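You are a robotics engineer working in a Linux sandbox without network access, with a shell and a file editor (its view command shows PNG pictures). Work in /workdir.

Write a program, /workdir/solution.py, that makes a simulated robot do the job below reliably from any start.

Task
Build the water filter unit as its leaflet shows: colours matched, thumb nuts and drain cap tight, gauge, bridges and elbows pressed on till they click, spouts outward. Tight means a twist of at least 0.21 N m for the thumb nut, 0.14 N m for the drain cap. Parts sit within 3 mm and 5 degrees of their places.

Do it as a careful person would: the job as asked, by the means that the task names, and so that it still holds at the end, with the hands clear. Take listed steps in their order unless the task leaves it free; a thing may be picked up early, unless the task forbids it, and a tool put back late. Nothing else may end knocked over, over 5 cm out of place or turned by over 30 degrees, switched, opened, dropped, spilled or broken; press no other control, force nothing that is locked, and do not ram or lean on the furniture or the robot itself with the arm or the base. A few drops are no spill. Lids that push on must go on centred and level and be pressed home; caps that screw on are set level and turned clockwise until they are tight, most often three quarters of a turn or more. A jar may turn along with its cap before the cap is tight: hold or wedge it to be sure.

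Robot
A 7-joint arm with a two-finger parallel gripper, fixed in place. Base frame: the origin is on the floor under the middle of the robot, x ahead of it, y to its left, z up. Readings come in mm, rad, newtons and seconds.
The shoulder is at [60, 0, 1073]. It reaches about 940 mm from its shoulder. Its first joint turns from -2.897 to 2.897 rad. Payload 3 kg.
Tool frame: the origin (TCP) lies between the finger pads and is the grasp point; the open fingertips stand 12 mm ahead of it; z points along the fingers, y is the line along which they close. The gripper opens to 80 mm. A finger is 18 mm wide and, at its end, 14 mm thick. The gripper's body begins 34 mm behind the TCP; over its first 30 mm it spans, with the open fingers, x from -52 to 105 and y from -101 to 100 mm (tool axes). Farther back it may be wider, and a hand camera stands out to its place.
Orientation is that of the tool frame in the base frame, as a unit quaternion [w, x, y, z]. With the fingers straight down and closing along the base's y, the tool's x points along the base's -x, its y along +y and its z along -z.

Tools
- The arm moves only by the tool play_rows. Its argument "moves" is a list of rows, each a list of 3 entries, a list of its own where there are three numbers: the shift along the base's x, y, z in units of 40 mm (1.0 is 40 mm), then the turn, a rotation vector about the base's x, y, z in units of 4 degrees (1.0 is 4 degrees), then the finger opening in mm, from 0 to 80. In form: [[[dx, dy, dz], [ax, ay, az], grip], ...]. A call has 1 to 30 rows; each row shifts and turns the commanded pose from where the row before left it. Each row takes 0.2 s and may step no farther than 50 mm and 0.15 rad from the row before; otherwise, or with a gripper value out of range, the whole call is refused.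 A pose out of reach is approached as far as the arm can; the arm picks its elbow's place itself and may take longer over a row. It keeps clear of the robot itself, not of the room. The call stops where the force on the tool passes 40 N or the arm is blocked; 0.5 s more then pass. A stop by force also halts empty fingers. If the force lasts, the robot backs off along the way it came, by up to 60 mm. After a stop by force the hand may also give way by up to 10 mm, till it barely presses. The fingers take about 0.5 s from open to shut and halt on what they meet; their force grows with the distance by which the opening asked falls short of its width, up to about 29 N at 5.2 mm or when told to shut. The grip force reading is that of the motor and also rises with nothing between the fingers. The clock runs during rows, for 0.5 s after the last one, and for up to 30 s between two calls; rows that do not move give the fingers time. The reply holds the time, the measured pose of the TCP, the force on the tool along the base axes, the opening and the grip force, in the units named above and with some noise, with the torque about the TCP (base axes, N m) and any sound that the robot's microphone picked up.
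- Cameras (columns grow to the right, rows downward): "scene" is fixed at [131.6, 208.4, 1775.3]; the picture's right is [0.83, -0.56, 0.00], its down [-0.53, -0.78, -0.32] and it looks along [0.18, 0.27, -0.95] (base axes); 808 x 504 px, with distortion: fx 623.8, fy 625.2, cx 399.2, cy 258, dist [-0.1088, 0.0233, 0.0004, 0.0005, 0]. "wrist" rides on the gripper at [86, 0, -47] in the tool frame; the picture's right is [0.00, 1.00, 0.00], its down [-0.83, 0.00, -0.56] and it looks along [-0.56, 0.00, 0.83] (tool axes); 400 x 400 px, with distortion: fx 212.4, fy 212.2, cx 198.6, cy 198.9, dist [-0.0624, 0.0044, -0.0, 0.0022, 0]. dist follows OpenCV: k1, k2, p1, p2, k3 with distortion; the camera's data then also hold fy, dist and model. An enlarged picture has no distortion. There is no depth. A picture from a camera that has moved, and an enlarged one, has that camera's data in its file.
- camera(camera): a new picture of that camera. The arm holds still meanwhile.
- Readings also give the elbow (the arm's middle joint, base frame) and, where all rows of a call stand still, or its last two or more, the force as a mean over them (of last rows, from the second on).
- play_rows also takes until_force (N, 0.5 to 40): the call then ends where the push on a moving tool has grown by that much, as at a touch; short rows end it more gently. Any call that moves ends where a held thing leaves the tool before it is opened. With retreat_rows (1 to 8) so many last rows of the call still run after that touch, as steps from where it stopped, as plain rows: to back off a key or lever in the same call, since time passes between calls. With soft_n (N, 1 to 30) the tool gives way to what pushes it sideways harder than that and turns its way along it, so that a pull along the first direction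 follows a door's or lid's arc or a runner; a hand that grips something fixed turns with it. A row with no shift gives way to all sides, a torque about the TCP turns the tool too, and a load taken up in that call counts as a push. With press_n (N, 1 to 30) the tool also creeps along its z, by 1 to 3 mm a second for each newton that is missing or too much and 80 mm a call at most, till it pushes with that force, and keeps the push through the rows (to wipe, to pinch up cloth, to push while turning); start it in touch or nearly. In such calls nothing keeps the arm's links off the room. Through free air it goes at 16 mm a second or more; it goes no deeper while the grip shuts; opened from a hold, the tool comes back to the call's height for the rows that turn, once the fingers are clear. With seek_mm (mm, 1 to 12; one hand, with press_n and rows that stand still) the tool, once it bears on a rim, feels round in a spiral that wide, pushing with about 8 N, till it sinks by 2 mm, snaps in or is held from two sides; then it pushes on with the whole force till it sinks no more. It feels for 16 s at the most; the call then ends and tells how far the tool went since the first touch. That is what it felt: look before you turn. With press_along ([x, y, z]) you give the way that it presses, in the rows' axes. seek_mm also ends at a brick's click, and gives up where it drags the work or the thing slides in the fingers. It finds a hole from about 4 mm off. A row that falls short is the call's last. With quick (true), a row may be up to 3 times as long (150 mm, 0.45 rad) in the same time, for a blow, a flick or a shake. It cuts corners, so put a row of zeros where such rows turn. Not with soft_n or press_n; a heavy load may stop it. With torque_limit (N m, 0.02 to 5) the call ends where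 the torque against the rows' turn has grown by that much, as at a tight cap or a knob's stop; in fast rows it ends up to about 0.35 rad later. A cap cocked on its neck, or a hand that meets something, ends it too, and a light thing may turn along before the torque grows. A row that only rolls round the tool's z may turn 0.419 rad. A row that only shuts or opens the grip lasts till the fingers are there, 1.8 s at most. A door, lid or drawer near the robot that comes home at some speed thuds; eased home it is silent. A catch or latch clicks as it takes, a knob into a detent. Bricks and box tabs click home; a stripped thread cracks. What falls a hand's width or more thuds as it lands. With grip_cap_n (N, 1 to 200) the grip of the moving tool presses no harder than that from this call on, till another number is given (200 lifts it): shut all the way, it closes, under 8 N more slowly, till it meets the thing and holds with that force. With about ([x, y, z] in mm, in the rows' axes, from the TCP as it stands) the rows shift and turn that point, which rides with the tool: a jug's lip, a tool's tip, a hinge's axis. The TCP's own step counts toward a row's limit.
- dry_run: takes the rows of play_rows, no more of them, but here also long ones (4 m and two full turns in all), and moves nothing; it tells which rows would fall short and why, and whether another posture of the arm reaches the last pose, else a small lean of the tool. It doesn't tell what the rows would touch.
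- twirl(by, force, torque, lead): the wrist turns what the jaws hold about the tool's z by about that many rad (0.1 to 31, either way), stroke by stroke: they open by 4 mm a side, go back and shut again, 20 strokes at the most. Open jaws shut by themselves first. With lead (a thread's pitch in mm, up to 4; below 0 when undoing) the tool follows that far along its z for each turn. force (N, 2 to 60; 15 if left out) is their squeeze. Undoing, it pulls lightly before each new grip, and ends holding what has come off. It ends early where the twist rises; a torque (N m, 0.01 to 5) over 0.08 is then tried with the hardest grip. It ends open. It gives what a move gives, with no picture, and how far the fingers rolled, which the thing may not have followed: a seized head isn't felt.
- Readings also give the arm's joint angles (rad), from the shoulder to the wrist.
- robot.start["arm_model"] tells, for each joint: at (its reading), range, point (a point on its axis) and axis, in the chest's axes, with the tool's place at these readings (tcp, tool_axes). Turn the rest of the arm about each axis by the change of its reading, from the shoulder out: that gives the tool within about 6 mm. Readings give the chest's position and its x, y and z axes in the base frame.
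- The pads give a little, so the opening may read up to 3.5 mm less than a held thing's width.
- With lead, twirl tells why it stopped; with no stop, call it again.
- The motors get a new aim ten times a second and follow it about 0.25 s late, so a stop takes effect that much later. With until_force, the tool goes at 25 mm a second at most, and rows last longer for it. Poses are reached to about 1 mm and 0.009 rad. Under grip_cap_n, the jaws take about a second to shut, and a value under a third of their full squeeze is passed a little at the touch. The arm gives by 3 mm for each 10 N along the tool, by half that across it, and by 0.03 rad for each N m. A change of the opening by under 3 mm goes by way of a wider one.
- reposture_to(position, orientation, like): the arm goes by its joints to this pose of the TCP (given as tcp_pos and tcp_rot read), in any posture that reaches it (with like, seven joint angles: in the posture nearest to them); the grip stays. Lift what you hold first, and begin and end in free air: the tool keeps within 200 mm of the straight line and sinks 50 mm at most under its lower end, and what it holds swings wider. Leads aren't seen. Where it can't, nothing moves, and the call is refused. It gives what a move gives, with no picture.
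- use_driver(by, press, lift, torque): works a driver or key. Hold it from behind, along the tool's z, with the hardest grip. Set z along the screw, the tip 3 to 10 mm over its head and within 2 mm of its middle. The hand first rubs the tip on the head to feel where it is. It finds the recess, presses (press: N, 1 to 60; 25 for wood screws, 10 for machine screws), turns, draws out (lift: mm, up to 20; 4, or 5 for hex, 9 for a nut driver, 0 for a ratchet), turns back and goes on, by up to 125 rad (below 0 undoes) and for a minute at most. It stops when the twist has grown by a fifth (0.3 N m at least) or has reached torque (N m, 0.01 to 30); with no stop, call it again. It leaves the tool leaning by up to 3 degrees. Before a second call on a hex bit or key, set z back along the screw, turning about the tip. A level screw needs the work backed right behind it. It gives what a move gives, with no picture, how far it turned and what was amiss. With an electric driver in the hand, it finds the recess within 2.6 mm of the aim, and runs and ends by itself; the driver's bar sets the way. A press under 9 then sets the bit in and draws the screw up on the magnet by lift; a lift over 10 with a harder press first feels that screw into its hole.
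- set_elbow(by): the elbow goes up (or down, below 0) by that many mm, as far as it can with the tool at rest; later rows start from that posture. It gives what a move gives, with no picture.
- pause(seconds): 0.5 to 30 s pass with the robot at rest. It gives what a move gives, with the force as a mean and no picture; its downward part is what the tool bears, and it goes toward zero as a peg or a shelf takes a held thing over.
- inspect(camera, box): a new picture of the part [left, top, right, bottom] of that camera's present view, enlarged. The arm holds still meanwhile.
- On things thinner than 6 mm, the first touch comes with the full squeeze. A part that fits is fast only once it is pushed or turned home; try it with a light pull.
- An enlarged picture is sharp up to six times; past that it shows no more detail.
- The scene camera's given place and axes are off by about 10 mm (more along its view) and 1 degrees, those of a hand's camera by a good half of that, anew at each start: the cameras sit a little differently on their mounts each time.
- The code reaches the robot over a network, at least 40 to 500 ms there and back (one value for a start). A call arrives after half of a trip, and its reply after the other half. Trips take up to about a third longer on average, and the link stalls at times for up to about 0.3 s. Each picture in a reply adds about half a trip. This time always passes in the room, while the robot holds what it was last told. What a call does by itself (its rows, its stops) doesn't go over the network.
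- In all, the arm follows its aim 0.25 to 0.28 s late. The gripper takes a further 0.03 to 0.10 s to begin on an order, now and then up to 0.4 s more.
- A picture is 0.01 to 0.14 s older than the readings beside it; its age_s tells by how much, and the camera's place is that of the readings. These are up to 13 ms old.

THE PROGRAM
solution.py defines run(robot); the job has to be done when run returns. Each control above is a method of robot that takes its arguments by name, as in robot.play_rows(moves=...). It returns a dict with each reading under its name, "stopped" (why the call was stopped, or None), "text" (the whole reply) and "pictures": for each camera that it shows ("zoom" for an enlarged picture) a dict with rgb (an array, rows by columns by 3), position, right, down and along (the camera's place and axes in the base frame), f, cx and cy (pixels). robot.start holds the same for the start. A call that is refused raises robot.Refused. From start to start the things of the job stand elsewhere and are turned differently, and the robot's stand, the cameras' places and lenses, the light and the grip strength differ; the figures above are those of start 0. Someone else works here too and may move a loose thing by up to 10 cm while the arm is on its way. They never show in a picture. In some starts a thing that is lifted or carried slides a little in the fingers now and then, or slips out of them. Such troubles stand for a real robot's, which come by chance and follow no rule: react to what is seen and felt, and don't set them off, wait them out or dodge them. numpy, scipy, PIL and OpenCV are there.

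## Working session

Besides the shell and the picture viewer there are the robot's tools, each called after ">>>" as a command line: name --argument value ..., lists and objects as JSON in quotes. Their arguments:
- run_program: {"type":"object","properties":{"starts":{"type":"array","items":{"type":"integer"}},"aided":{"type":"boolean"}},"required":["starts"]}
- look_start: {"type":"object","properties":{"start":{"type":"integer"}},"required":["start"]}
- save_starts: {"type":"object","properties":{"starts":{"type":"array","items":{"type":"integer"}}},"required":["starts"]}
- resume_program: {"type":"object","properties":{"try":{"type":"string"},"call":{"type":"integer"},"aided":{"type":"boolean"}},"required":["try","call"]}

Start 0 reads:
time_s: 0.0
tcp_pos: [18.8, 384.4, 1015.0]
tcp_rot: [0.0, 0.0, 1.0, 0.0]
force: [-0.7, 0.9, -0.4]
torque: [0.0, 0.02, 0.0]
width: 79.9
grasp_force: 0.2
joint angles: [1.157, -0.482, 0.52, 2.651, 0.29, 0.935, 1.452]
elbow: [-10.5, -59.9, 1386.4]
chest position: [0.1, 0.0, 1073.2]
chest axes: [[1.0, 0.0, 0.0], [0.0, 1.0, 0.0], [0.0, 0.0, 1.0]]
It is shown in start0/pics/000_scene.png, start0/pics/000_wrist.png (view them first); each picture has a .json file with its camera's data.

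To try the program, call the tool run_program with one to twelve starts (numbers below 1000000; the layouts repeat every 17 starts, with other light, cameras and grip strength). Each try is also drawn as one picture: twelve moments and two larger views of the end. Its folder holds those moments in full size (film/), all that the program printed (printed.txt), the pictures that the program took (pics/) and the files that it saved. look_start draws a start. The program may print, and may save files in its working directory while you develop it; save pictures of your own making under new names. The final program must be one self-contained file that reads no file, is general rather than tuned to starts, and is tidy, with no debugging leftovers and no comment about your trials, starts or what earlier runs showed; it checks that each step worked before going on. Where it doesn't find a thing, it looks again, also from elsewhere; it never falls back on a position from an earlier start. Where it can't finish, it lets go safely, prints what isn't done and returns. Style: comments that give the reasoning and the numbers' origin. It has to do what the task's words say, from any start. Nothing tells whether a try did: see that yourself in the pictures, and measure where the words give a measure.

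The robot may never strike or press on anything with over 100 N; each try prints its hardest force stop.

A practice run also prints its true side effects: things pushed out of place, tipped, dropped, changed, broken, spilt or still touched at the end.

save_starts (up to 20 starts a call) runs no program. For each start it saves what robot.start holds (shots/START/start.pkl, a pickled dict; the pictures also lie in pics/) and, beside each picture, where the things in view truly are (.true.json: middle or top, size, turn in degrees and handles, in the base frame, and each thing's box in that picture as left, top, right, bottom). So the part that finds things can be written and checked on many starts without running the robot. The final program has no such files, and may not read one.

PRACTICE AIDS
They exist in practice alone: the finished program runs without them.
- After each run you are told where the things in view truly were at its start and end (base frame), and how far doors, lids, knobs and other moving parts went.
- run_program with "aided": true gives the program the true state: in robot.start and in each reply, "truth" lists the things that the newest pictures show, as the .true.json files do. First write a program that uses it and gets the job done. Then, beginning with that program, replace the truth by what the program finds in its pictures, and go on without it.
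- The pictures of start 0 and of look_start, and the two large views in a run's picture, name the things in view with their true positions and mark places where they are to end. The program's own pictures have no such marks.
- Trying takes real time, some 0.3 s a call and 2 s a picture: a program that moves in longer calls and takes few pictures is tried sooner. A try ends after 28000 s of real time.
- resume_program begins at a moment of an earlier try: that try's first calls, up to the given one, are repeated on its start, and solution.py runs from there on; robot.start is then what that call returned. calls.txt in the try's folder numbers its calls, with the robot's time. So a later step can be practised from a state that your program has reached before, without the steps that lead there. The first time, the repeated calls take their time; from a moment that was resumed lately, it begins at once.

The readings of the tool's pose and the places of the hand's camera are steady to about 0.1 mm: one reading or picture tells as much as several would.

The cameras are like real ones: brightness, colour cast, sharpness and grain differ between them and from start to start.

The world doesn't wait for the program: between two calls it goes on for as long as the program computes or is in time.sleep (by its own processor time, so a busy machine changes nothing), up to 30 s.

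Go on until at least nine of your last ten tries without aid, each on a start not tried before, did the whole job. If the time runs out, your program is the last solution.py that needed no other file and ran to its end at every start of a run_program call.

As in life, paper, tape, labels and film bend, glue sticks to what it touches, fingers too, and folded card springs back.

```bash
cd /workdir; ls -laR . | head -50; cat start0/pics/*.json; nproc; python3 -c "import numpy, scipy, cv2, PIL; print(numpy.__version__, scipy.__version__, cv2.__version__, PIL.__version__)"
```

```text
.:
total 16
drwxr-xr-x  4 agent agent 4096 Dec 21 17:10 .
drwxr-xr-x 22 root  root  4096 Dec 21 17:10 ..
drwxr-xr-x  2 agent agent 4096 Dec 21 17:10 pics
drwxr-xr-x  3 agent agent 4096 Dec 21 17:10 start0

./pics:
total 8
drwxr-xr-x 2 agent agent 4096 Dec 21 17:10 .
drwxr-xr-x 4 agent agent 4096 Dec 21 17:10 ..

./start0:
total 12
drwxr-xr-x 3 agent agent 4096 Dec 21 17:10 .
drwxr-xr-x 4 agent agent 4096 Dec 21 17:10 ..
drwxr-xr-x 2 agent agent 4096 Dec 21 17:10 pics

./start0/pics:
total 768
drwxr-xr-x 2 agent agent   4096 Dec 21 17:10 .
drwxr-xr-x 3 agent agent   4096 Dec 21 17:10 ..
-rw-r--r-- 1 agent agent    273 Jan  1  1970 000_scene.json
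-rw-r--r-- 1 agent agent 525044 Jan  1  1970 000_scene.png
-rw-r--r-- 1 agent agent    270 Jan  1  1970 000_wrist.json
-rw-r--r-- 1 agent agent 239807 Jan  1  1970 000_wrist.png
{"position": [131.6, 208.4, 1775.3], "right": [0.8278, -0.561, 0.0], "down": [-0.5314, -0.7841, -0.3206], "along": [0.1799, 0.2654, -0.9472], "f": 623.8, "cx": 399.2, "cy": 258.0, "fy": 625.2, "dist": [-0.1088, 0.0233, 0.0004, 0.0005, 0], "model": "radial", "age_s": 0.091}{"position": [-66.3, 383.7, 1062.2], "right": [0.0004, 1.0, 0.0002], "down": [0.8267, -0.0004, 0.5626], "along": [0.5626, -0.0001, -0.8267], "f": 212.4, "cx": 198.6, "cy": 198.9, "fy": 212.2, "dist": [-0.0624, 0.0044, -0.0, 0.0022, 0], "model": "radial", "age_s": 0.069}2
2.3.5 1.16.1 4.12.0 12.3.0
```

View /workdir/start0/pics/000_scene.png

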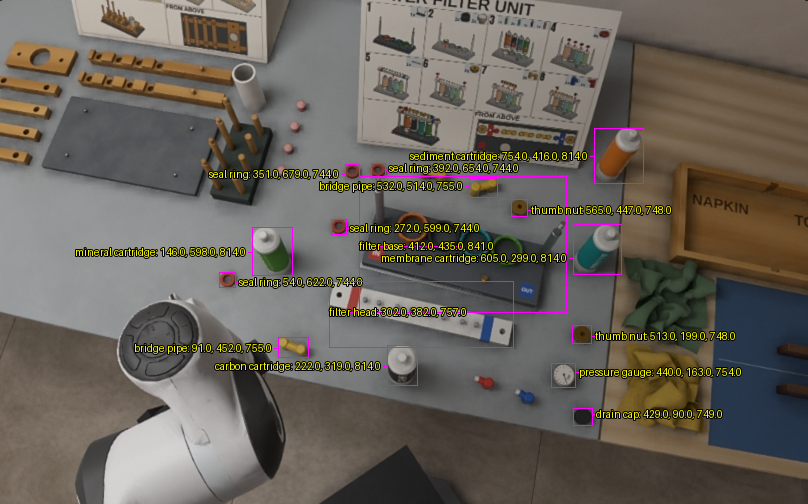

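View /workdir/start0/pics/000_wrist.png

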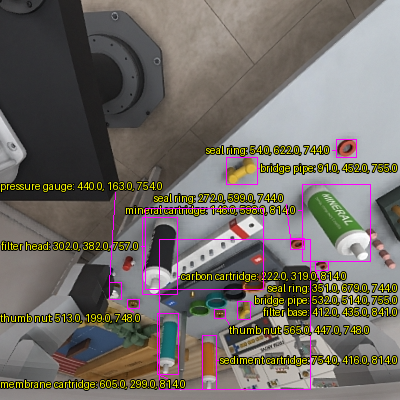

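>>> save_starts --starts '[0,1,2,3,4,5,6,7,8,9,10,11,12,13,14,15,16]'

```text
shots/0: start.pkl, pics/000_scene.true.json, pics/000_wrist.true.json
shots/1: start.pkl, pics/000_scene.true.json, pics/000_wrist.true.json
shots/2: start.pkl, pics/000_scene.true.json, pics/000_wrist.true.json
shots/3: start.pkl, pics/000_scene.true.json, pics/000_wrist.true.json
shots/4: start.pkl, pics/000_scene.true.json, pics/000_wrist.true.json
shots/5: start.pkl, pics/000_scene.true.json, pics/000_wrist.true.json
shots/6: start.pkl, pics/000_scene.true.json, pics/000_wrist.true.json
shots/7: start.pkl, pics/000_scene.true.json, pics/000_wrist.true.json
shots/8: start.pkl, pics/000_scene.true.json, pics/000_wrist.true.json
shots/9: start.pkl, pics/000_scene.true.json, pics/000_wrist.true.json
shots/10: start.pkl, pics/000_scene.true.json, pics/000_wrist.true.json
shots/11: start.pkl, pics/000_scene.true.json, pics/000_wrist.true.json
shots/12: start.pkl, pics/000_scene.true.json, pics/000_wrist.true.json
shots/13: start.pkl, pics/000_scene.true.json, pics/000_wrist.true.json
shots/14: start.pkl, pics/000_scene.true.json, pics/000_wrist.true.json
shots/15: start.pkl, pics/000_scene.true.json, pics/000_wrist.true.json
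shots/16: start.pkl, pics/000_scene.true.json, pics/000_wrist.true.json
```

```bash
cd /workdir; cat > solution.py <<'EOF'
import numpy as np
def run(robot):
    print({k:v for k,v in robot.start.items() if k not in('pictures',)})
    for box in ([350,0,630,175],[355,0,495,90],[485,0,625,90],[355,45,495,135],[485,45,625,135],[355,90,495,175],[470,100,610,180],[330,160,600,350],[340,150,480,240],[460,350,600,440],[200,200,360,370]):
        r=robot.inspect(camera='scene',box=box)
        print(r['text'])
EOF
```

```text
(no output)
```

>>> run_program --starts '[0]' --aided true

```text
start 0: the program ran to its end; ended at 2 s after 11 calls; force stops 0; side effects: none; picture: runs/002_start0/film.png
truly, at the start (base frame, mm): filter base middle [412.0, 435.0, 841.0], turned -48.0 degrees; sediment cartridge middle [754.0, 416.0, 814.0], turned 11.0 degrees; carbon cartridge middle [222.0, 319.0, 814.0], turned 159.0 degrees; membrane cartridge middle [605.0, 299.0, 814.0], turned -23.0 degrees; mineral cartridge middle [146.0, 598.0, 814.0], turned 109.0 degrees; seal ring middle [351.0, 679.0, 744.0], turned -45.0 degrees; seal ring middle [272.0, 599.0, 744.0], turned 171.0 degrees; seal ring middle [392.0, 654.0, 744.0], turned 47.0 degrees; seal ring middle [54.0, 622.0, 744.0], turned -137.0 degrees; filter head middle [302.0, 382.0, 757.0], turned -46.0 degrees; pressure gauge middle [440.0, 163.0, 754.0], turned 30.0 degrees; drain cap middle [429.0, 90.0, 749.0], turned -68.0 degrees; thumb nut middle [565.0, 447.0, 748.0], turned 112.0 degrees; thumb nut middle [513.0, 199.0, 748.0], turned -30.0 degrees; bridge pipe middle [91.0, 452.0, 755.0], turned -54.0 degrees; bridge pipe middle [532.0, 514.0, 755.0], turned 162.0 degrees
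truly, at the end (base frame, mm): filter base middle [412.0, 435.0, 841.0], turned -48.0 degrees; sediment cartridge middle [754.0, 416.0, 814.0], turned 11.0 degrees; carbon cartridge middle [222.0, 319.0, 814.0], turned 159.0 degrees; membrane cartridge middle [605.0, 299.0, 814.0], turned -23.0 degrees; mineral cartridge middle [146.0, 598.0, 814.0], turned 109.0 degrees; seal ring middle [351.0, 679.0, 744.0], turned -45.0 degrees; seal ring middle [272.0, 599.0, 744.0], turned 171.0 degrees; seal ring middle [392.0, 654.0, 744.0], turned 47.0 degrees; seal ring middle [54.0, 622.0, 744.0], turned -137.0 degrees; filter head middle [302.0, 382.0, 757.0], turned -46.0 degrees; pressure gauge middle [440.0, 163.0, 754.0], turned 30.0 degrees; drain cap middle [429.0, 90.0, 749.0], turned -68.0 degrees; thumb nut middle [565.0, 447.0, 748.0], turned 112.0 degrees; thumb nut middle [513.0, 199.0, 748.0], turned -30.0 degrees; bridge pipe middle [91.0, 452.0, 755.0], turned -54.0 degrees; bridge pipe middle [532.0, 514.0, 755.0], turned 162.0 degrees
eal ring', 'centre': [392.0, 654.0, 744.0], 'size': [27.0, 27.0, 8.0], 'yaw': 47.0, 'tilt': 0, 'foot_top_z': [740.0, 748.0]}, {'name': 'seal ring', 'centre': [54.0, 622.0, 744.0], 'size': [27.0, 27.0, 8.0], 'yaw': -137.0, 'tilt': 0, 'foot_top_z': [740.0, 748.0]}, {'name': 'filter head', 'centre': [302.0, 382.0, 757.0], 'size': [312.0, 42.0, 34.0], 'yaw': -46.0, 'tilt': 0, 'foot_top_z': [740.0, 774.0]}, {'name': 'pressure gauge', 'centre': [440.0, 163.0, 754.0], 'size': [38.0, 38.0, 28.0], 'yaw': 30.0, 'tilt': 0, 'foot_top_z': [740.0, 768.0]}, {'name': 'drain cap', 'centre': [429.0, 90.0, 749.0], 'size': [27.0, 27.0, 18.0], 'yaw': -68.0, 'tilt': 0, 'foot_top_z': [740.0, 758.0]}, {'name': 'thumb nut', 'centre': [565.0, 447.0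, 748.0], 'size': [30.0, 30.0, 15.0], 'yaw': 112.0, 'tilt': 0, 'foot_top_z': [740.0, 755.0]}, {'name': 'thumb nut', 'centre': [513.0, 199.0, 748.0], 'size': [30.0, 30.0, 15.0], 'yaw': -30.0, 'tilt': 0, 'foot_top_z': [740.0, 755.0]}, {'name': 'bridge pipe', 'centre': [91.0, 452.0, 755.0], 'size': [49.0, 17.0, 30.0], 'yaw': -54.0, 'tilt': 0, 'foot_top_z': [740.0, 770.0]}, {'name': 'bridge pipe', 'centre': [532.0, 514.0, 755.0], 'size': [49.0, 17.0, 30.0], 'yaw': 162.0, 'tilt': 0, 'foot_top_z': [740.0, 770.0]}], 'arm_model': {'at': [1.15698, -0.48101, 0.51941, 2.65203, 0.28938, 0.93532, 1.45142], 'range': [[-2.86234, 2.86234], [-1.72788, 1.72788], [-2.86234, 2.86234], [0.10472, 3.03687], [-2.86234, 2.86234], [-0.57596, 3.12414], [-3.64774, 2.07694]], 'point': [[60.0, 0.0, 0.0], [60.0, 0.0, 0.0], [1.2, -133.9, 280.1], [-10.8, -59.3, 313.3], [8.3, 297.0, 149.0], [8.3, 297.0, 149.0], [18.8, 384.4, 42.0]], 'axis': [[0.0, 0.0, 1.0], [-0.9156, 0.4021, 0.0], [-0.186, -0.4236, 0.8865], [-0.9718, -0.0538, -0.2296], [0.096, 0.7991, -0.5934], [-0.9929, 0.1193, 0.0], [0.0, 0.0001, -1.0]], 'slides': [False, False, False, False, False, False, False], 'tcp': [18.8, 384.4, -58.0], 'tool_axes': [[-1.0, 0.0001, 0.0], [0.0001, 1.0, 0.0001], [0.0, 0.0001, -1.0]]}}
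2.76 times; it has an f, cx and cy of its own
5.39 times; it has an f, cx and cy of its own
5.23 times; it has an f, cx and cy of its own
5.47 times; it has an f, cx and cy of its own
5.34 times; it has an f, cx and cy of its own
5.72 times; it has an f, cx and cy of its own
5.62 times; it has an f, cx and cy of its own
2.64 times; it has an f, cx and cy of its own
5.61 times; it has an f, cx and cy of its own
5.44 times; it has an f, cx and cy of its own
2.95 times; it has an f, cx and cy of its own
```

```bash
cd /workdir; ls -R runs/002_start0 shots/0; cat runs/002_start0/printed.txt | head -c 3000; echo; cat shots/0/pics/000_scene.true.json; cat runs/002_start0/pics/*1_zoom.json; cat runs/002_start0/calls.txt
```

```text
runs/002_start0:
calls.txt
film
film.png
pics
printed.txt
solution.py

runs/002_start0/film:
00_0s.png
01_0s.png
02_0s.png
03_0s.png
04_0s.png
05_0s.png
06_2s.png
07_2s.png
08_2s.png
09_2s.png
10_2s.png
11_2s.png

runs/002_start0/pics:
000_scene.json
000_scene.png
000_wrist.json
000_wrist.png
001_zoom.json
001_zoom.png
002_zoom.json
002_zoom.png
003_zoom.json
003_zoom.png
004_zoom.json
004_zoom.png
005_zoom.json
005_zoom.png
006_zoom.json
006_zoom.png
007_zoom.json
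007_zoom.png
008_zoom.json
008_zoom.png
009_zoom.json
009_zoom.png
010_zoom.json
010_zoom.png
011_zoom.json
011_zoom.png

shots/0:
pics
start.pkl

shots/0/pics:
000_scene.json
000_scene.png
000_scene.true.json
000_wrist.json
000_wrist.png
000_wrist.true.json
{'stopped': None, 'text': 'time_s: 0.0\ntcp_pos: [18.8, 384.4, 1015.0]\ntcp_rot: [0.0, 0.0, 1.0, 0.0]\nforce: [-0.7, 0.9, -0.4]\ntorque: [0.0, 0.02, 0.0]\nwidth: 79.9\ngrasp_force: 0.2\njoint angles: [1.157, -0.482, 0.52, 2.651, 0.29, 0.935, 1.452]\nelbow: [-10.5, -59.9, 1386.4]\nchest position: [0.1, 0.0, 1073.2]\nchest axes: [[1.0, 0.0, 0.0], [0.0, 1.0, 0.0], [0.0, 0.0, 1.0]]', 'time_s': 0.0, 'tcp_pos': [18.8, 384.4, 1015.0], 'tcp_rot': [0.0, 0.0, 1.0, 0.0], 'force': [-0.7, 0.9, -0.4], 'torque': [0.0, 0.02, 0.0], 'width': 79.9, 'grasp_force': 0.2, 'joint angles': [1.157, -0.482, 0.52, 2.651, 0.29, 0.935, 1.452], 'elbow': [-10.5, -59.9, 1386.4], 'chest position': [0.1, 0.0, 1073.2], 'chest axes': [[1.0, 0.0, 0.0], [0.0, 1.0, 0.0], [0.0, 0.0, 1.0]], 'truth': [{'name': 'filter base', 'centre': [412.0, 435.0, 841.0], 'size': [320.0, 120.0, 203.0], 'yaw': -48.0, 'tilt': 0, 'foot_top_z': [740.0, 943.0]}, {'name': 'sediment cartridge', 'centre': [754.0, 416.0, 814.0], 'size': [44.0, 44.0, 149.0], 'yaw': 11.0, 'tilt': 0, 'foot_top_z': [740.0, 889.0]}, {'name': 'carbon cartridge', 'centre': [222.0, 319.0, 814.0], 'size': [44.0, 44.0, 149.0], 'yaw': 159.0, 'tilt': 0, 'foot_top_z': [740.0, 889.0]}, {'name': 'membrane cartridge', 'centre': [605.0, 299.0, 814.0], 'size': [44.0, 44.0, 149.0], 'yaw': -23.0, 'tilt': 0, 'foot_top_z': [740.0, 889.0]}, {'name': 'mineral cartridge', 'centre': [146.0, 598.0, 814.0], 'size': [44.0, 44.0, 149.0], 'yaw': 109.0, 'tilt': 0, 'foot_top_z': [740.0, 889.0]}, {'name': 'seal ring', 'centre': [351.0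, 679.0, 744.0], 'size': [27.0, 27.0, 8.0], 'yaw': -45.0, 'tilt': 0, 'foot_top_z': [740.0, 748.0]}, {'name': 'seal ring', 'centre': [272.0, 599.0, 744.0], 'size': [27.0, 27.0, 8.0], 'yaw': 171.0, 'tilt': 0, 'foot_top_z': [740.0, 748.0]}, {'name': 'seal ring', 'centre': [392.0, 654.0, 744.0], 'size': [27.0, 27.0, 8.0], 'yaw': 47.0, 'tilt': 0, 'foot_top_z': [740.0, 748.0]}, {'name': 'seal ring', 'centre': [54.0, 622.0, 744.0], 'size': [27.0, 27.0, 8.0], 'yaw': -137.0, 'tilt': 0, 'foot_top_z': [740.0, 748.0]}, {'name': 'filter head', 'centre': [302.0, 382.0, 757.0], 'size': [312.0, 42.0, 34.0], 'yaw': -46.0, 'tilt': 0, 'foot_top_z': [740.0, 774.0]}, {'name': 'pressure gauge', 'centre': [440.0, 163.0, 754.0], 'size': [38.0, 38.0, 28.0], 'yaw': 30.0, 'tilt': 0, 'foot_top_z': [740.0, 768.0]}, {'name': 'drain cap', 'centre': [429.0, 90.0, 749.0], 'size': [27.0, 27.0, 18.0], 'yaw': -68.0, 'tilt': 0, 'foot_top_z': [740.0, 758.0]}, {'name': 'thumb nut', 'centre': [565.0, 447.0, 748.0], 'size': [30.0, 30.0, 15.0], 'yaw': 112.0, 'tilt': 0, 'foot_top_z': [740.0, 755.0]}, {'name': 'thumb nut', 'centre': [513.0, 199.0, 748.0], 'size': [30.0, 30.0, 15.0], 'yaw': -30.0, 'tilt': 0, 'foot_top_z': [740.0, 755.0]}, {'name': 'bridge pipe', 'centre': [91.0, 452.0, 755.0], 'size': [49.0, 17.0, 30.0], 'yaw': -54.0, 'tilt': 0, 'foot_top_z': [740.0, 770.0]}, {'name': 'bridge pipe', 'centre': [532.0, 514.0, 755.0], 'size': [49.0, 17.0, 30.0], 'yaw': 162.0, 'ti
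{"time_s": 0.0, "things": [{"name": "filter base", "centre": [412.0, 435.0, 841.0], "size": [320.0, 120.0, 203.0], "yaw": -48.0, "tilt": 0, "foot_top_z": [740.0, 943.0], "box": [359, 176, 566, 312]}, {"name": "sediment cartridge", "centre": [754.0, 416.0, 814.0], "size": [44.0, 44.0, 149.0], "yaw": 11.0, "tilt": 0, "foot_top_z": [740.0, 889.0], "box": [594, 128, 643, 183]}, {"name": "carbon cartridge", "centre": [222.0, 319.0, 814.0], "size": [44.0, 44.0, 149.0], "yaw": 159.0, "tilt": 0, "foot_top_z": [740.0, 889.0], "box": [387, 345, 417, 385]}, {"name": "membrane cartridge", "centre": [605.0, 299.0, 814.0], "size": [44.0, 44.0, 149.0], "yaw": -23.0, "tilt": 0, "foot_top_z": [740.0, 889.0], "box": [573, 224, 621, 274]}, {"name": "mineral cartridge", "centre": [146.0, 598.0, 814.0], "size": [44.0, 44.0, 149.0], "yaw": 109.0, "tilt": 0, "foot_top_z": [740.0, 889.0], "box": [252, 227, 292, 275]}, {"name": "seal ring", "centre": [351.0, 679.0, 744.0], "size": [27.0, 27.0, 8.0], "yaw": -45.0, "tilt": 0, "foot_top_z": [740.0, 748.0], "box": [345, 164, 359, 179]}, {"name": "seal ring", "centre": [272.0, 599.0, 744.0], "size": [27.0, 27.0, 8.0], "yaw": 171.0, "tilt": 0, "foot_top_z": [740.0, 748.0], "box": [331, 219, 346, 234]}, {"name": "seal ring", "centre": [392.0, 654.0, 744.0], "size": [27.0, 27.0, 8.0], "yaw": 47.0, "tilt": 0, "foot_top_z": [740.0, 748.0], "box": [371, 163, 385, 177]}, {"name": "seal ring", "centre": [54.0, 622.0, 744.0], "size": [27.0, 27.0, 8.0], "yaw": -137.0, "tilt": 0, "foot_top_z": [740.0, 748.0], "box": [219, 272, 235, 287]}, {"name": "filter head", "centre": [302.0, 382.0, 757.0], "size": [312.0, 42.0, 34.0], "yaw": -46.0, "tilt": 0, "foot_top_z": [740.0, 774.0], "box": [329, 281, 513, 347]}, {"name": "pressure gauge", "centre": [440.0, 163.0, 754.0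], "size": [38.0, 38.0, 28.0], "yaw": 30.0, "tilt": 0, "foot_top_z": [740.0, 768.0], "box": [551, 363, 575, 387]}, {"name": "drain cap", "centre": [429.0, 90.0, 749.0], "size": [27.0, 27.0, 18.0], "yaw": -68.0, "tilt": 0, "foot_top_z": [740.0, 758.0], "box": [573, 408, 592, 425]}, {"name": "thumb nut", "centre": [565.0, 447.0, 748.0], "size": [30.0, 30.0, 15.0], "yaw": 112.0, "tilt": 0, "foot_top_z": [740.0, 755.0], "box": [511, 199, 527, 216]}, {"name": "thumb nut", "centre": [513.0, 199.0, 748.0], "size": [30.0, 30.0, 15.0], "yaw": -30.0, "tilt": 0, "foot_top_z": [740.0, 755.0], "box": [572, 325, 591, 343]}, {"name": "bridge pipe", "centre": [91.0, 452.0, 755.0], "size": [49.0, 17.0, 30.0], "yaw": -54.0, "tilt": 0, "foot_top_z": [740.0, 770.0], "box": [278, 337, 308, 357]}, {"name": "bridge pipe", "centre": [532.0, 514.0, 755.0], "size": [49.0, 17.0, 30.0], "yaw": 162.0, "tilt": 0, "foot_top_z": [740.0, 770.0], "box": [469, 178, 497, 197]}]}{"position": [131.6, 208.4, 1775.3], "right": [0.8278, -0.561, 0.0], "down": [-0.5314, -0.7841, -0.3206], "along": [0.1799, 0.2654, -0.9472], "f": 1723.6, "cx": 143.6, "cy": 735.9, "age_s": 0.091}{"position": [131.6, 208.4, 1775.3], "right": [0.8278, -0.561, 0.0], "down": [-0.5314, -0.7841, -0.3206], "along": [0.1799, 0.2654, -0.9472], "f": 1837.7, "cx": 759.5, "cy": 172.6, "age_s": 0.069}1 0.1 s inspect
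2 0.2 s inspect
3 0.4 s inspect
4 0.5 s inspect
5 0.7 s inspect
6 0.8 s inspect
7 1.0 s inspect
8 1.1 s inspect
9 1.3 s inspect
10 1.4 s inspect
11 1.7 s inspect
```

View /workdir/runs/002_start0/pics/001_zoom.png

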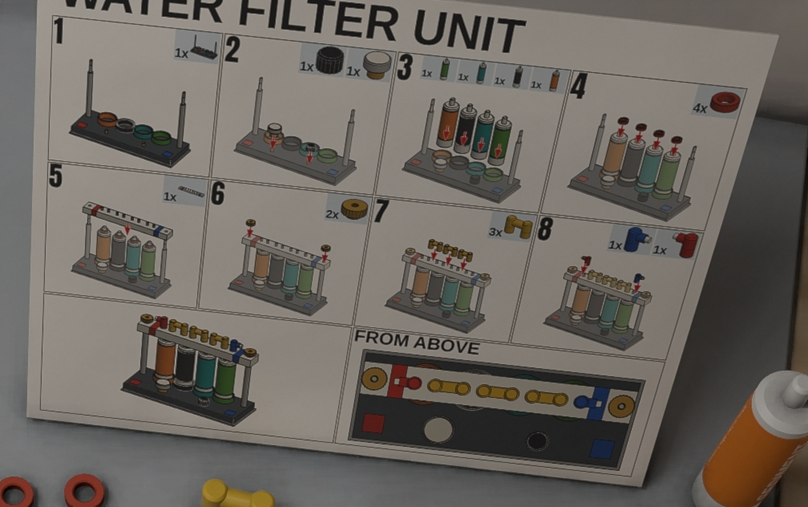

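View /workdir/runs/002_start0/pics/002_zoom.png

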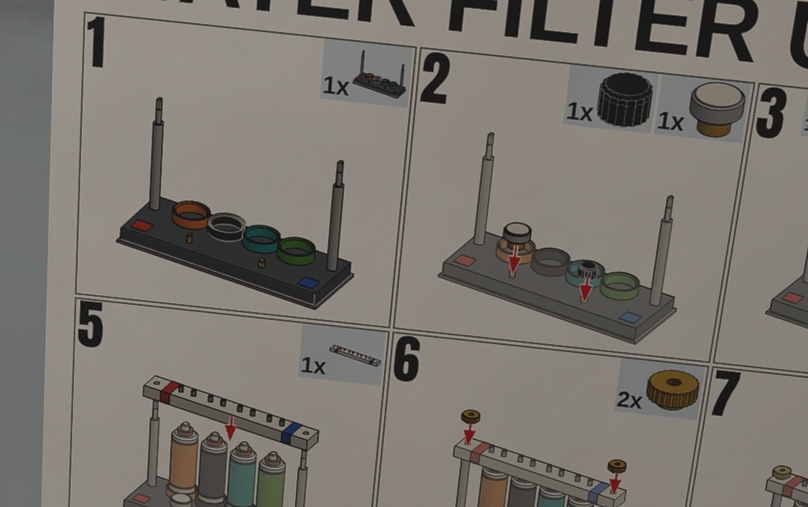

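View /workdir/runs/002_start0/pics/003_zoom.png

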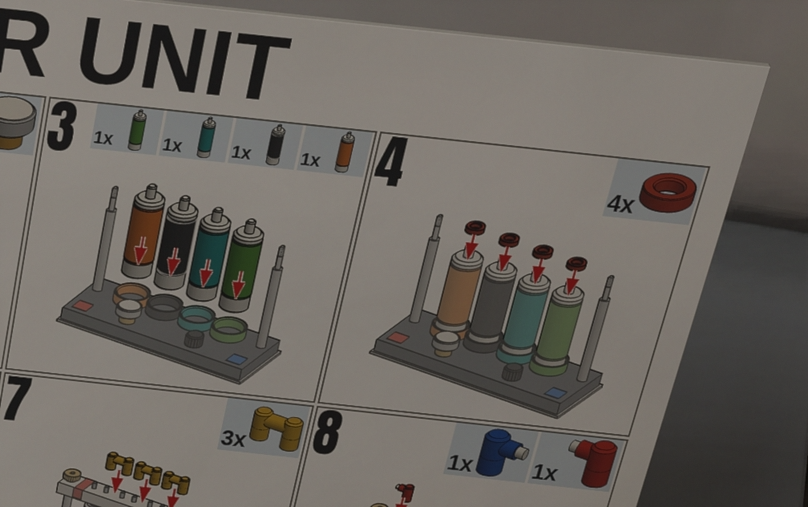

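View /workdir/runs/002_start0/pics/004_zoom.png

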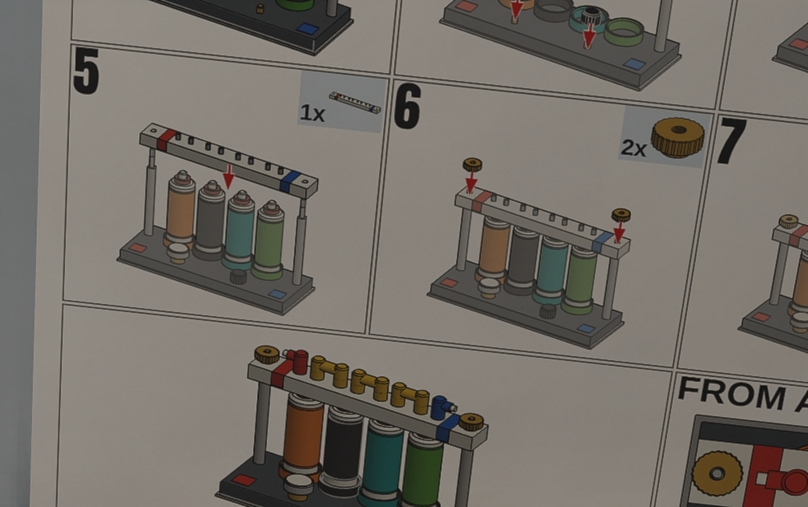

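View /workdir/runs/002_start0/pics/005_zoom.png

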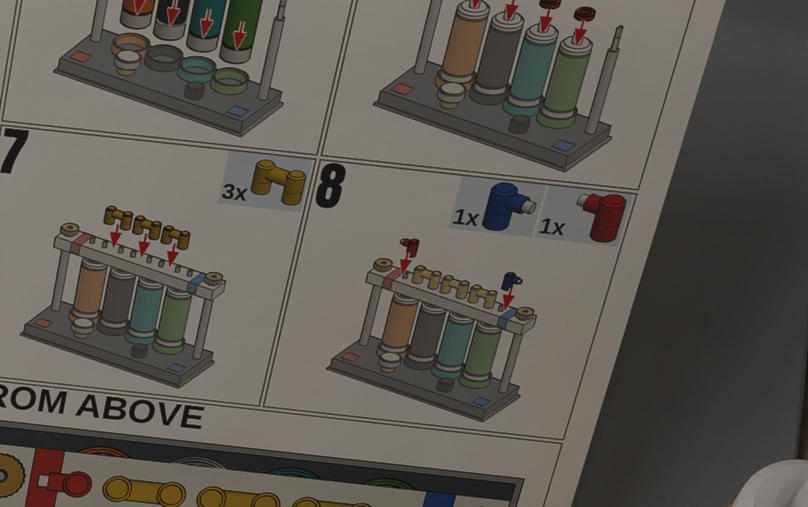

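View /workdir/runs/002_start0/pics/007_zoom.png

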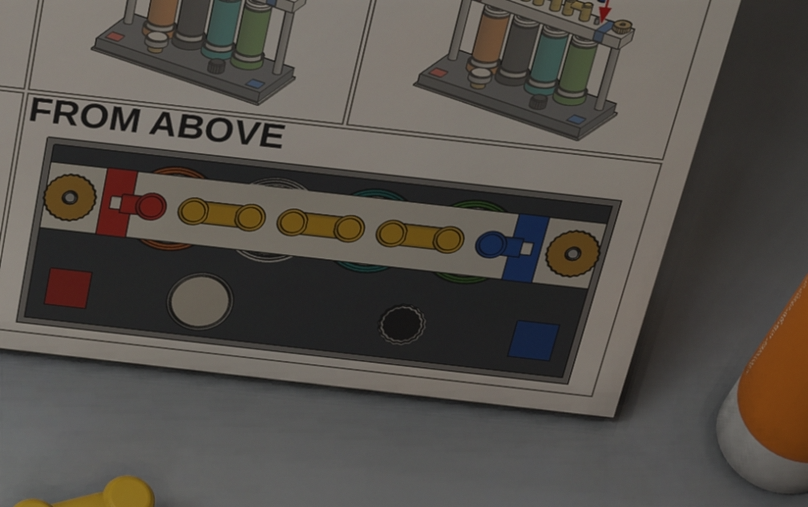

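View /workdir/runs/002_start0/pics/008_zoom.png

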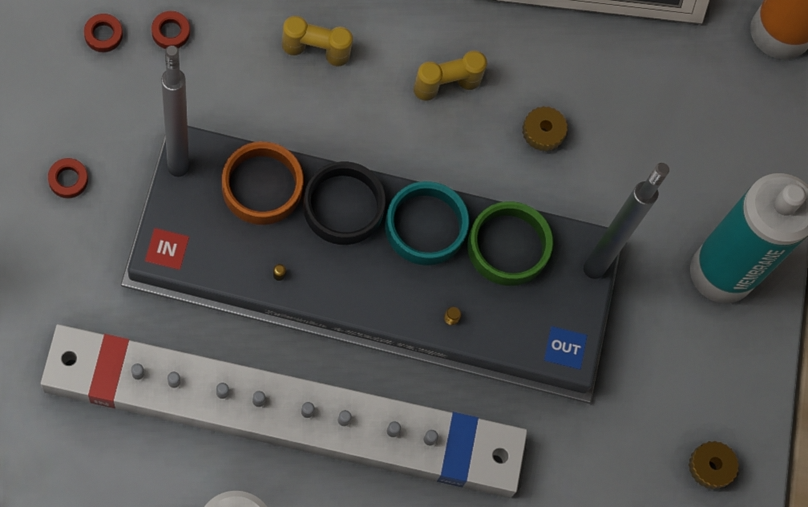

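View /workdir/runs/002_start0/film.png

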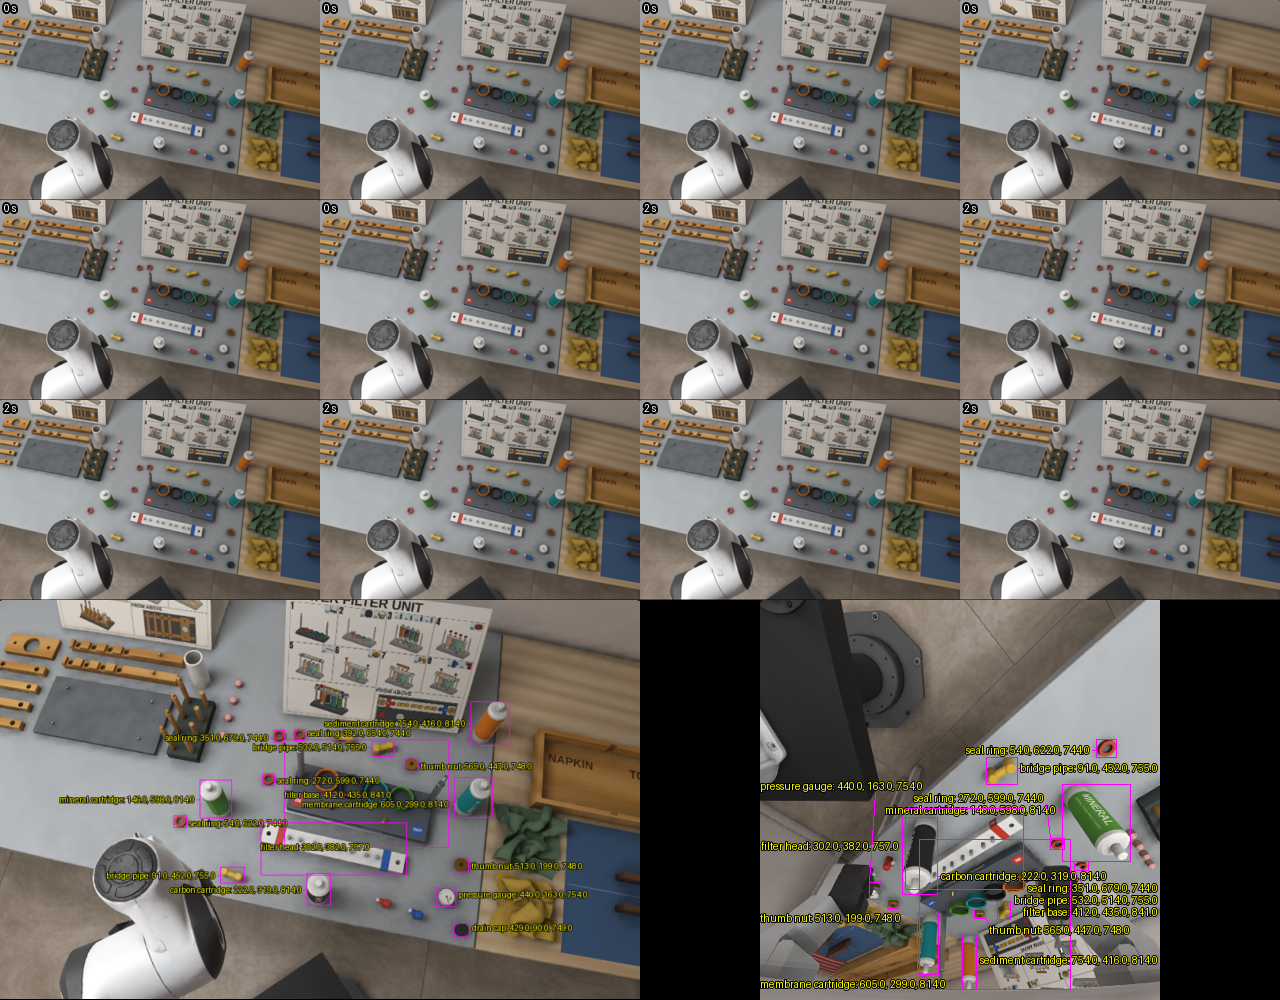

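```bash
cd /workdir; mkdir -p dev; cat > dev/mont.py <<'EOF'
import cv2, numpy as np, pickle
ims=[]
for s in range(17):
    d=pickle.load(open(f'shots/{s}/start.pkl','rb'))
    im=d['pictures']['scene']['rgb'][...,::-1].copy()
    cv2.putText(im,str(s),(10,40),0,1.2,(0,255,255),2)
    ims.append(im)
ims.append(np.zeros_like(ims[0]))
for k in range(3):
    a=ims[6*k:6*k+6]
    cv2.imwrite(f'dev/m{k}.png',np.vstack([np.hstack(a[i:i+2]) for i in (0,2,4)]))
import json
for s in range(17):
    d=pickle.load(open(f'shots/{s}/start.pkl','rb'))
    t=json.load(open(f'shots/{s}/pics/000_scene.true.json'))['things']
    p=d['pictures']['scene']
    print(s,d['tcp_pos'],d['chest position'],d['arm_model']['point'][0],p['position'],p['along'],p['f'],p['rgb'].shape, d['pictures']['wrist']['f'])
    print('   ',[(x['name'],x['centre'],x['yaw'],x['size']) for x in t if x['name'] in('filter base','filter head')], len(t))
print(d.keys(), d['pictures']['scene'].keys())
EOF
python3 dev/mont.py
```

```text
0 [18.8, 384.4, 1015.0] [0.1, 0.0, 1073.2] [60.0, 0.0, 0.0] [ 131.6  208.4 1775.3] [ 0.1799  0.2654 -0.9472] 623.8 (504, 808, 3) 212.4
    [('filter base', [412.0, 435.0, 841.0], -48.0, [320.0, 120.0, 203.0]), ('filter head', [302.0, 382.0, 757.0], -46.0, [312.0, 42.0, 34.0])] 16
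1 [125.1, 534.5, 1010.8] [-0.0, -0.0, 1073.1] [60.0, 0.0, 0.0] [ 105.7  327.6 1756.2] [ 0.3584  0.0885 -0.9294] 573.1 (504, 808, 3) 212.4
    [('filter base', [487.0, 340.0, 841.0], -46.0, [320.0, 120.0, 203.0]), ('filter head', [355.0, 316.0, 757.0], -44.0, [312.0, 42.0, 34.0])] 16
2 [371.1, 312.3, 1072.1] [-0.1, 0.1, 1073.0] [60.0, 0.0, 0.0] [ 471.3    9.9 1789.3] [-0.0182  0.2491 -0.9683] 521.6 (504, 808, 3) 212.4
    [('filter base', [567.0, 268.0, 841.0], -45.0, [320.0, 120.0, 203.0]), ('filter head', [520.0, 155.0, 757.0], -45.0, [312.0, 42.0, 34.0])] 16
3 [364.9, 140.8, 1041.9] [0.1, 0.0, 1072.9] [60.0, 0.0, 0.0] [ 339.1  276.2 1726.8] [ 0.1883  0.1364 -0.9726] 538.3 (504, 808, 3) 212.4
    [('filter base', [534.0, 435.0, 841.0], -45.0, [320.0, 120.0, 203.0]), ('filter head', [509.0, 301.0, 757.0], -43.0, [312.0, 42.0, 34.0])] 16
4 [544.1, -44.5, 1060.0] [0.0, 0.1, 1073.1] [60.0, 0.0, 0.0] [ 601.4   65.3 1783.7] [-0.0721  0.2602 -0.9629] 623.8 (504, 808, 3) 212.4
    [('filter base', [549.0, 335.0, 841.0], -44.0, [320.0, 120.0, 203.0]), ('filter head', [458.0, 233.0, 757.0], -43.0, [312.0, 42.0, 34.0])] 16
5 [426.1, 232.2, 1059.6] [0.2, 0.1, 1072.9] [60.0, 0.0, 0.0] [ 264.9  265.2 1700.9] [-0.0744  0.4011 -0.913 ] 550.9 (504, 808, 3) 212.4
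    [('filter base', [269.0, 627.0, 841.0], 4.0, [320.0, 120.0, 203.0]), ('filter head', [246.0, 518.0, 757.0], 0.0, [312.0, 42.0, 34.0])] 16
6 [-78.5, 464.9, 1044.2] [-0.1, 0.1, 1073.0] [60.0, 0.0, 0.0] [  43.   369.6 1776.3] [ 0.2861  0.1572 -0.9452] 525.8 (504, 808, 3) 212.4
    [('filter base', [322.0, 435.0, 841.0], -45.0, [320.0, 120.0, 203.0]), ('filter head', [240.0, 354.0, 757.0], -45.0, [312.0, 42.0, 34.0])] 16
7 [434.5, 98.7, 998.6] [-0.2, -0.0, 1073.1] [60.0, 0.0, 0.0] [  11.5  340.3 1750.6] [ 0.3102  0.1443 -0.9396] 504.6 (504, 808, 3) 212.4
    [('filter base', [374.0, 450.0, 841.0], -45.0, [320.0, 120.0, 203.0]), ('filter head', [332.0, 297.0, 757.0], -46.0, [312.0, 42.0, 34.0])] 16
8 [217.6, 406.4, 1090.6] [0.1, 0.0, 1073.0] [60.0, 0.0, 0.0] [ 363.5    7.9 2074. ] [-0.0988  0.3806 -0.9194] 623.8 (504, 808, 3) 212.4
    [('filter base', [274.0, 582.0, 841.0], 0.0, [320.0, 120.0, 203.0]), ('filter head', [327.0, 466.0, 757.0], 3.0, [312.0, 42.0, 34.0])] 16
9 [536.1, 10.6, 1019.6] [-0.0, -0.1, 1072.9] [60.0, 0.0, 0.0] [ 425.9  257.1 1751.8] [ 0.1049  0.1183 -0.9874] 543.9 (504, 808, 3) 212.4
    [('filter base', [605.0, 364.0, 841.0], -45.0, [320.0, 120.0, 203.0]), ('filter head', [532.0, 282.0, 757.0], -49.0, [312.0, 42.0, 34.0])] 16
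10 [445.8, 66.5, 1047.6] [0.1, 0.1, 1072.9] [60.0, 0.0, 0.0] [ 424.3   53.5 1816. ] [ 0.0823  0.1444 -0.9861] 510.8 (504, 808, 3) 212.4
    [('filter base', [589.0, 228.0, 841.0], -46.0, [320.0, 120.0, 203.0]), ('filter head', [483.0, 182.0, 757.0], -45.0, [312.0, 42.0, 34.0])] 16
11 [405.6, 304.4, 1013.1] [0.0, 0.0, 1072.8] [60.0, 0.0, 0.0] [  12.8  466.4 1703.9] [ 0.2415  0.0547 -0.9689] 464.9 (504, 808, 3) 212.4
    [('filter base', [318.0, 495.0, 841.0], -44.0, [320.0, 120.0, 203.0]), ('filter head', [237.0, 414.0, 757.0], -43.0, [312.0, 42.0, 34.0])] 16
12 [181.9, 507.7, 1010.4] [-0.1, 0.0, 1073.0] [60.0, 0.0, 0.0] [ 335.6  121.  1736.9] [ 0.1984  0.141  -0.9699] 464.8 (504, 808, 3) 212.4
    [('filter base', [633.0, 315.0, 841.0], -46.0, [320.0, 120.0, 203.0]), ('filter head', [543.0, 251.0, 757.0], -42.0, [312.0, 42.0, 34.0])] 16
13 [185.3, 477.2, 995.5] [-0.0, -0.0, 1073.0] [60.0, 0.0, 0.0] [ -11.3  259.2 2096.4] [ 0.2337  0.136  -0.9627] 623.8 (504, 808, 3) 212.4
    [('filter base', [392.0, 506.0, 841.0], -45.0, [320.0, 120.0, 203.0]), ('filter head', [314.0, 426.0, 757.0], -44.0, [312.0, 42.0, 34.0])] 16
14 [480.5, -2.8, 1028.7] [0.1, -0.1, 1072.8] [60.0, 0.0, 0.0] [ 441.5   65.9 1760.3] [ 0.0257  0.1286 -0.9914] 422.1 (504, 808, 3) 212.4
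    [('filter base', [560.0, 254.0, 841.0], -46.0, [320.0, 120.0, 203.0]), ('filter head', [486.0, 174.0, 757.0], -47.0, [312.0, 42.0, 34.0])] 16
15 [-22.8, 394.6, 1000.8] [-0.2, 0.0, 1073.0] [60.0, 0.0, 0.0] [ 261.9  429.2 1752.6] [-0.0837  0.1615 -0.9833] 535.8 (504, 808, 3) 212.4
    [('filter base', [196.0, 635.0, 841.0], 3.0, [320.0, 120.0, 203.0]), ('filter head', [220.0, 520.0, 757.0], 0.0, [312.0, 42.0, 34.0])] 16
16 [431.0, -18.3, 1016.9] [-0.1, -0.1, 1073.0] [60.0, 0.0, 0.0] [ 435.6  127.  1800.1] [ 0.0576  0.1131 -0.9919] 473.9 (504, 808, 3) 212.4
    [('filter base', [640.0, 329.0, 841.0], -45.0, [320.0, 120.0, 203.0]), ('filter head', [559.0, 247.0, 757.0], -45.0, [312.0, 42.0, 34.0])] 16
dict_keys(['stopped', 'text', 'time_s', 'tcp_pos', 'tcp_rot', 'force', 'torque', 'width', 'grasp_force', 'joint angles', 'elbow', 'chest position', 'chest axes', 'pictures', 'arm_model']) dict_keys(['position', 'right', 'down', 'along', 'f', 'cx', 'cy', 'fy', 'dist', 'model', 'age_s', 'rgb'])
```

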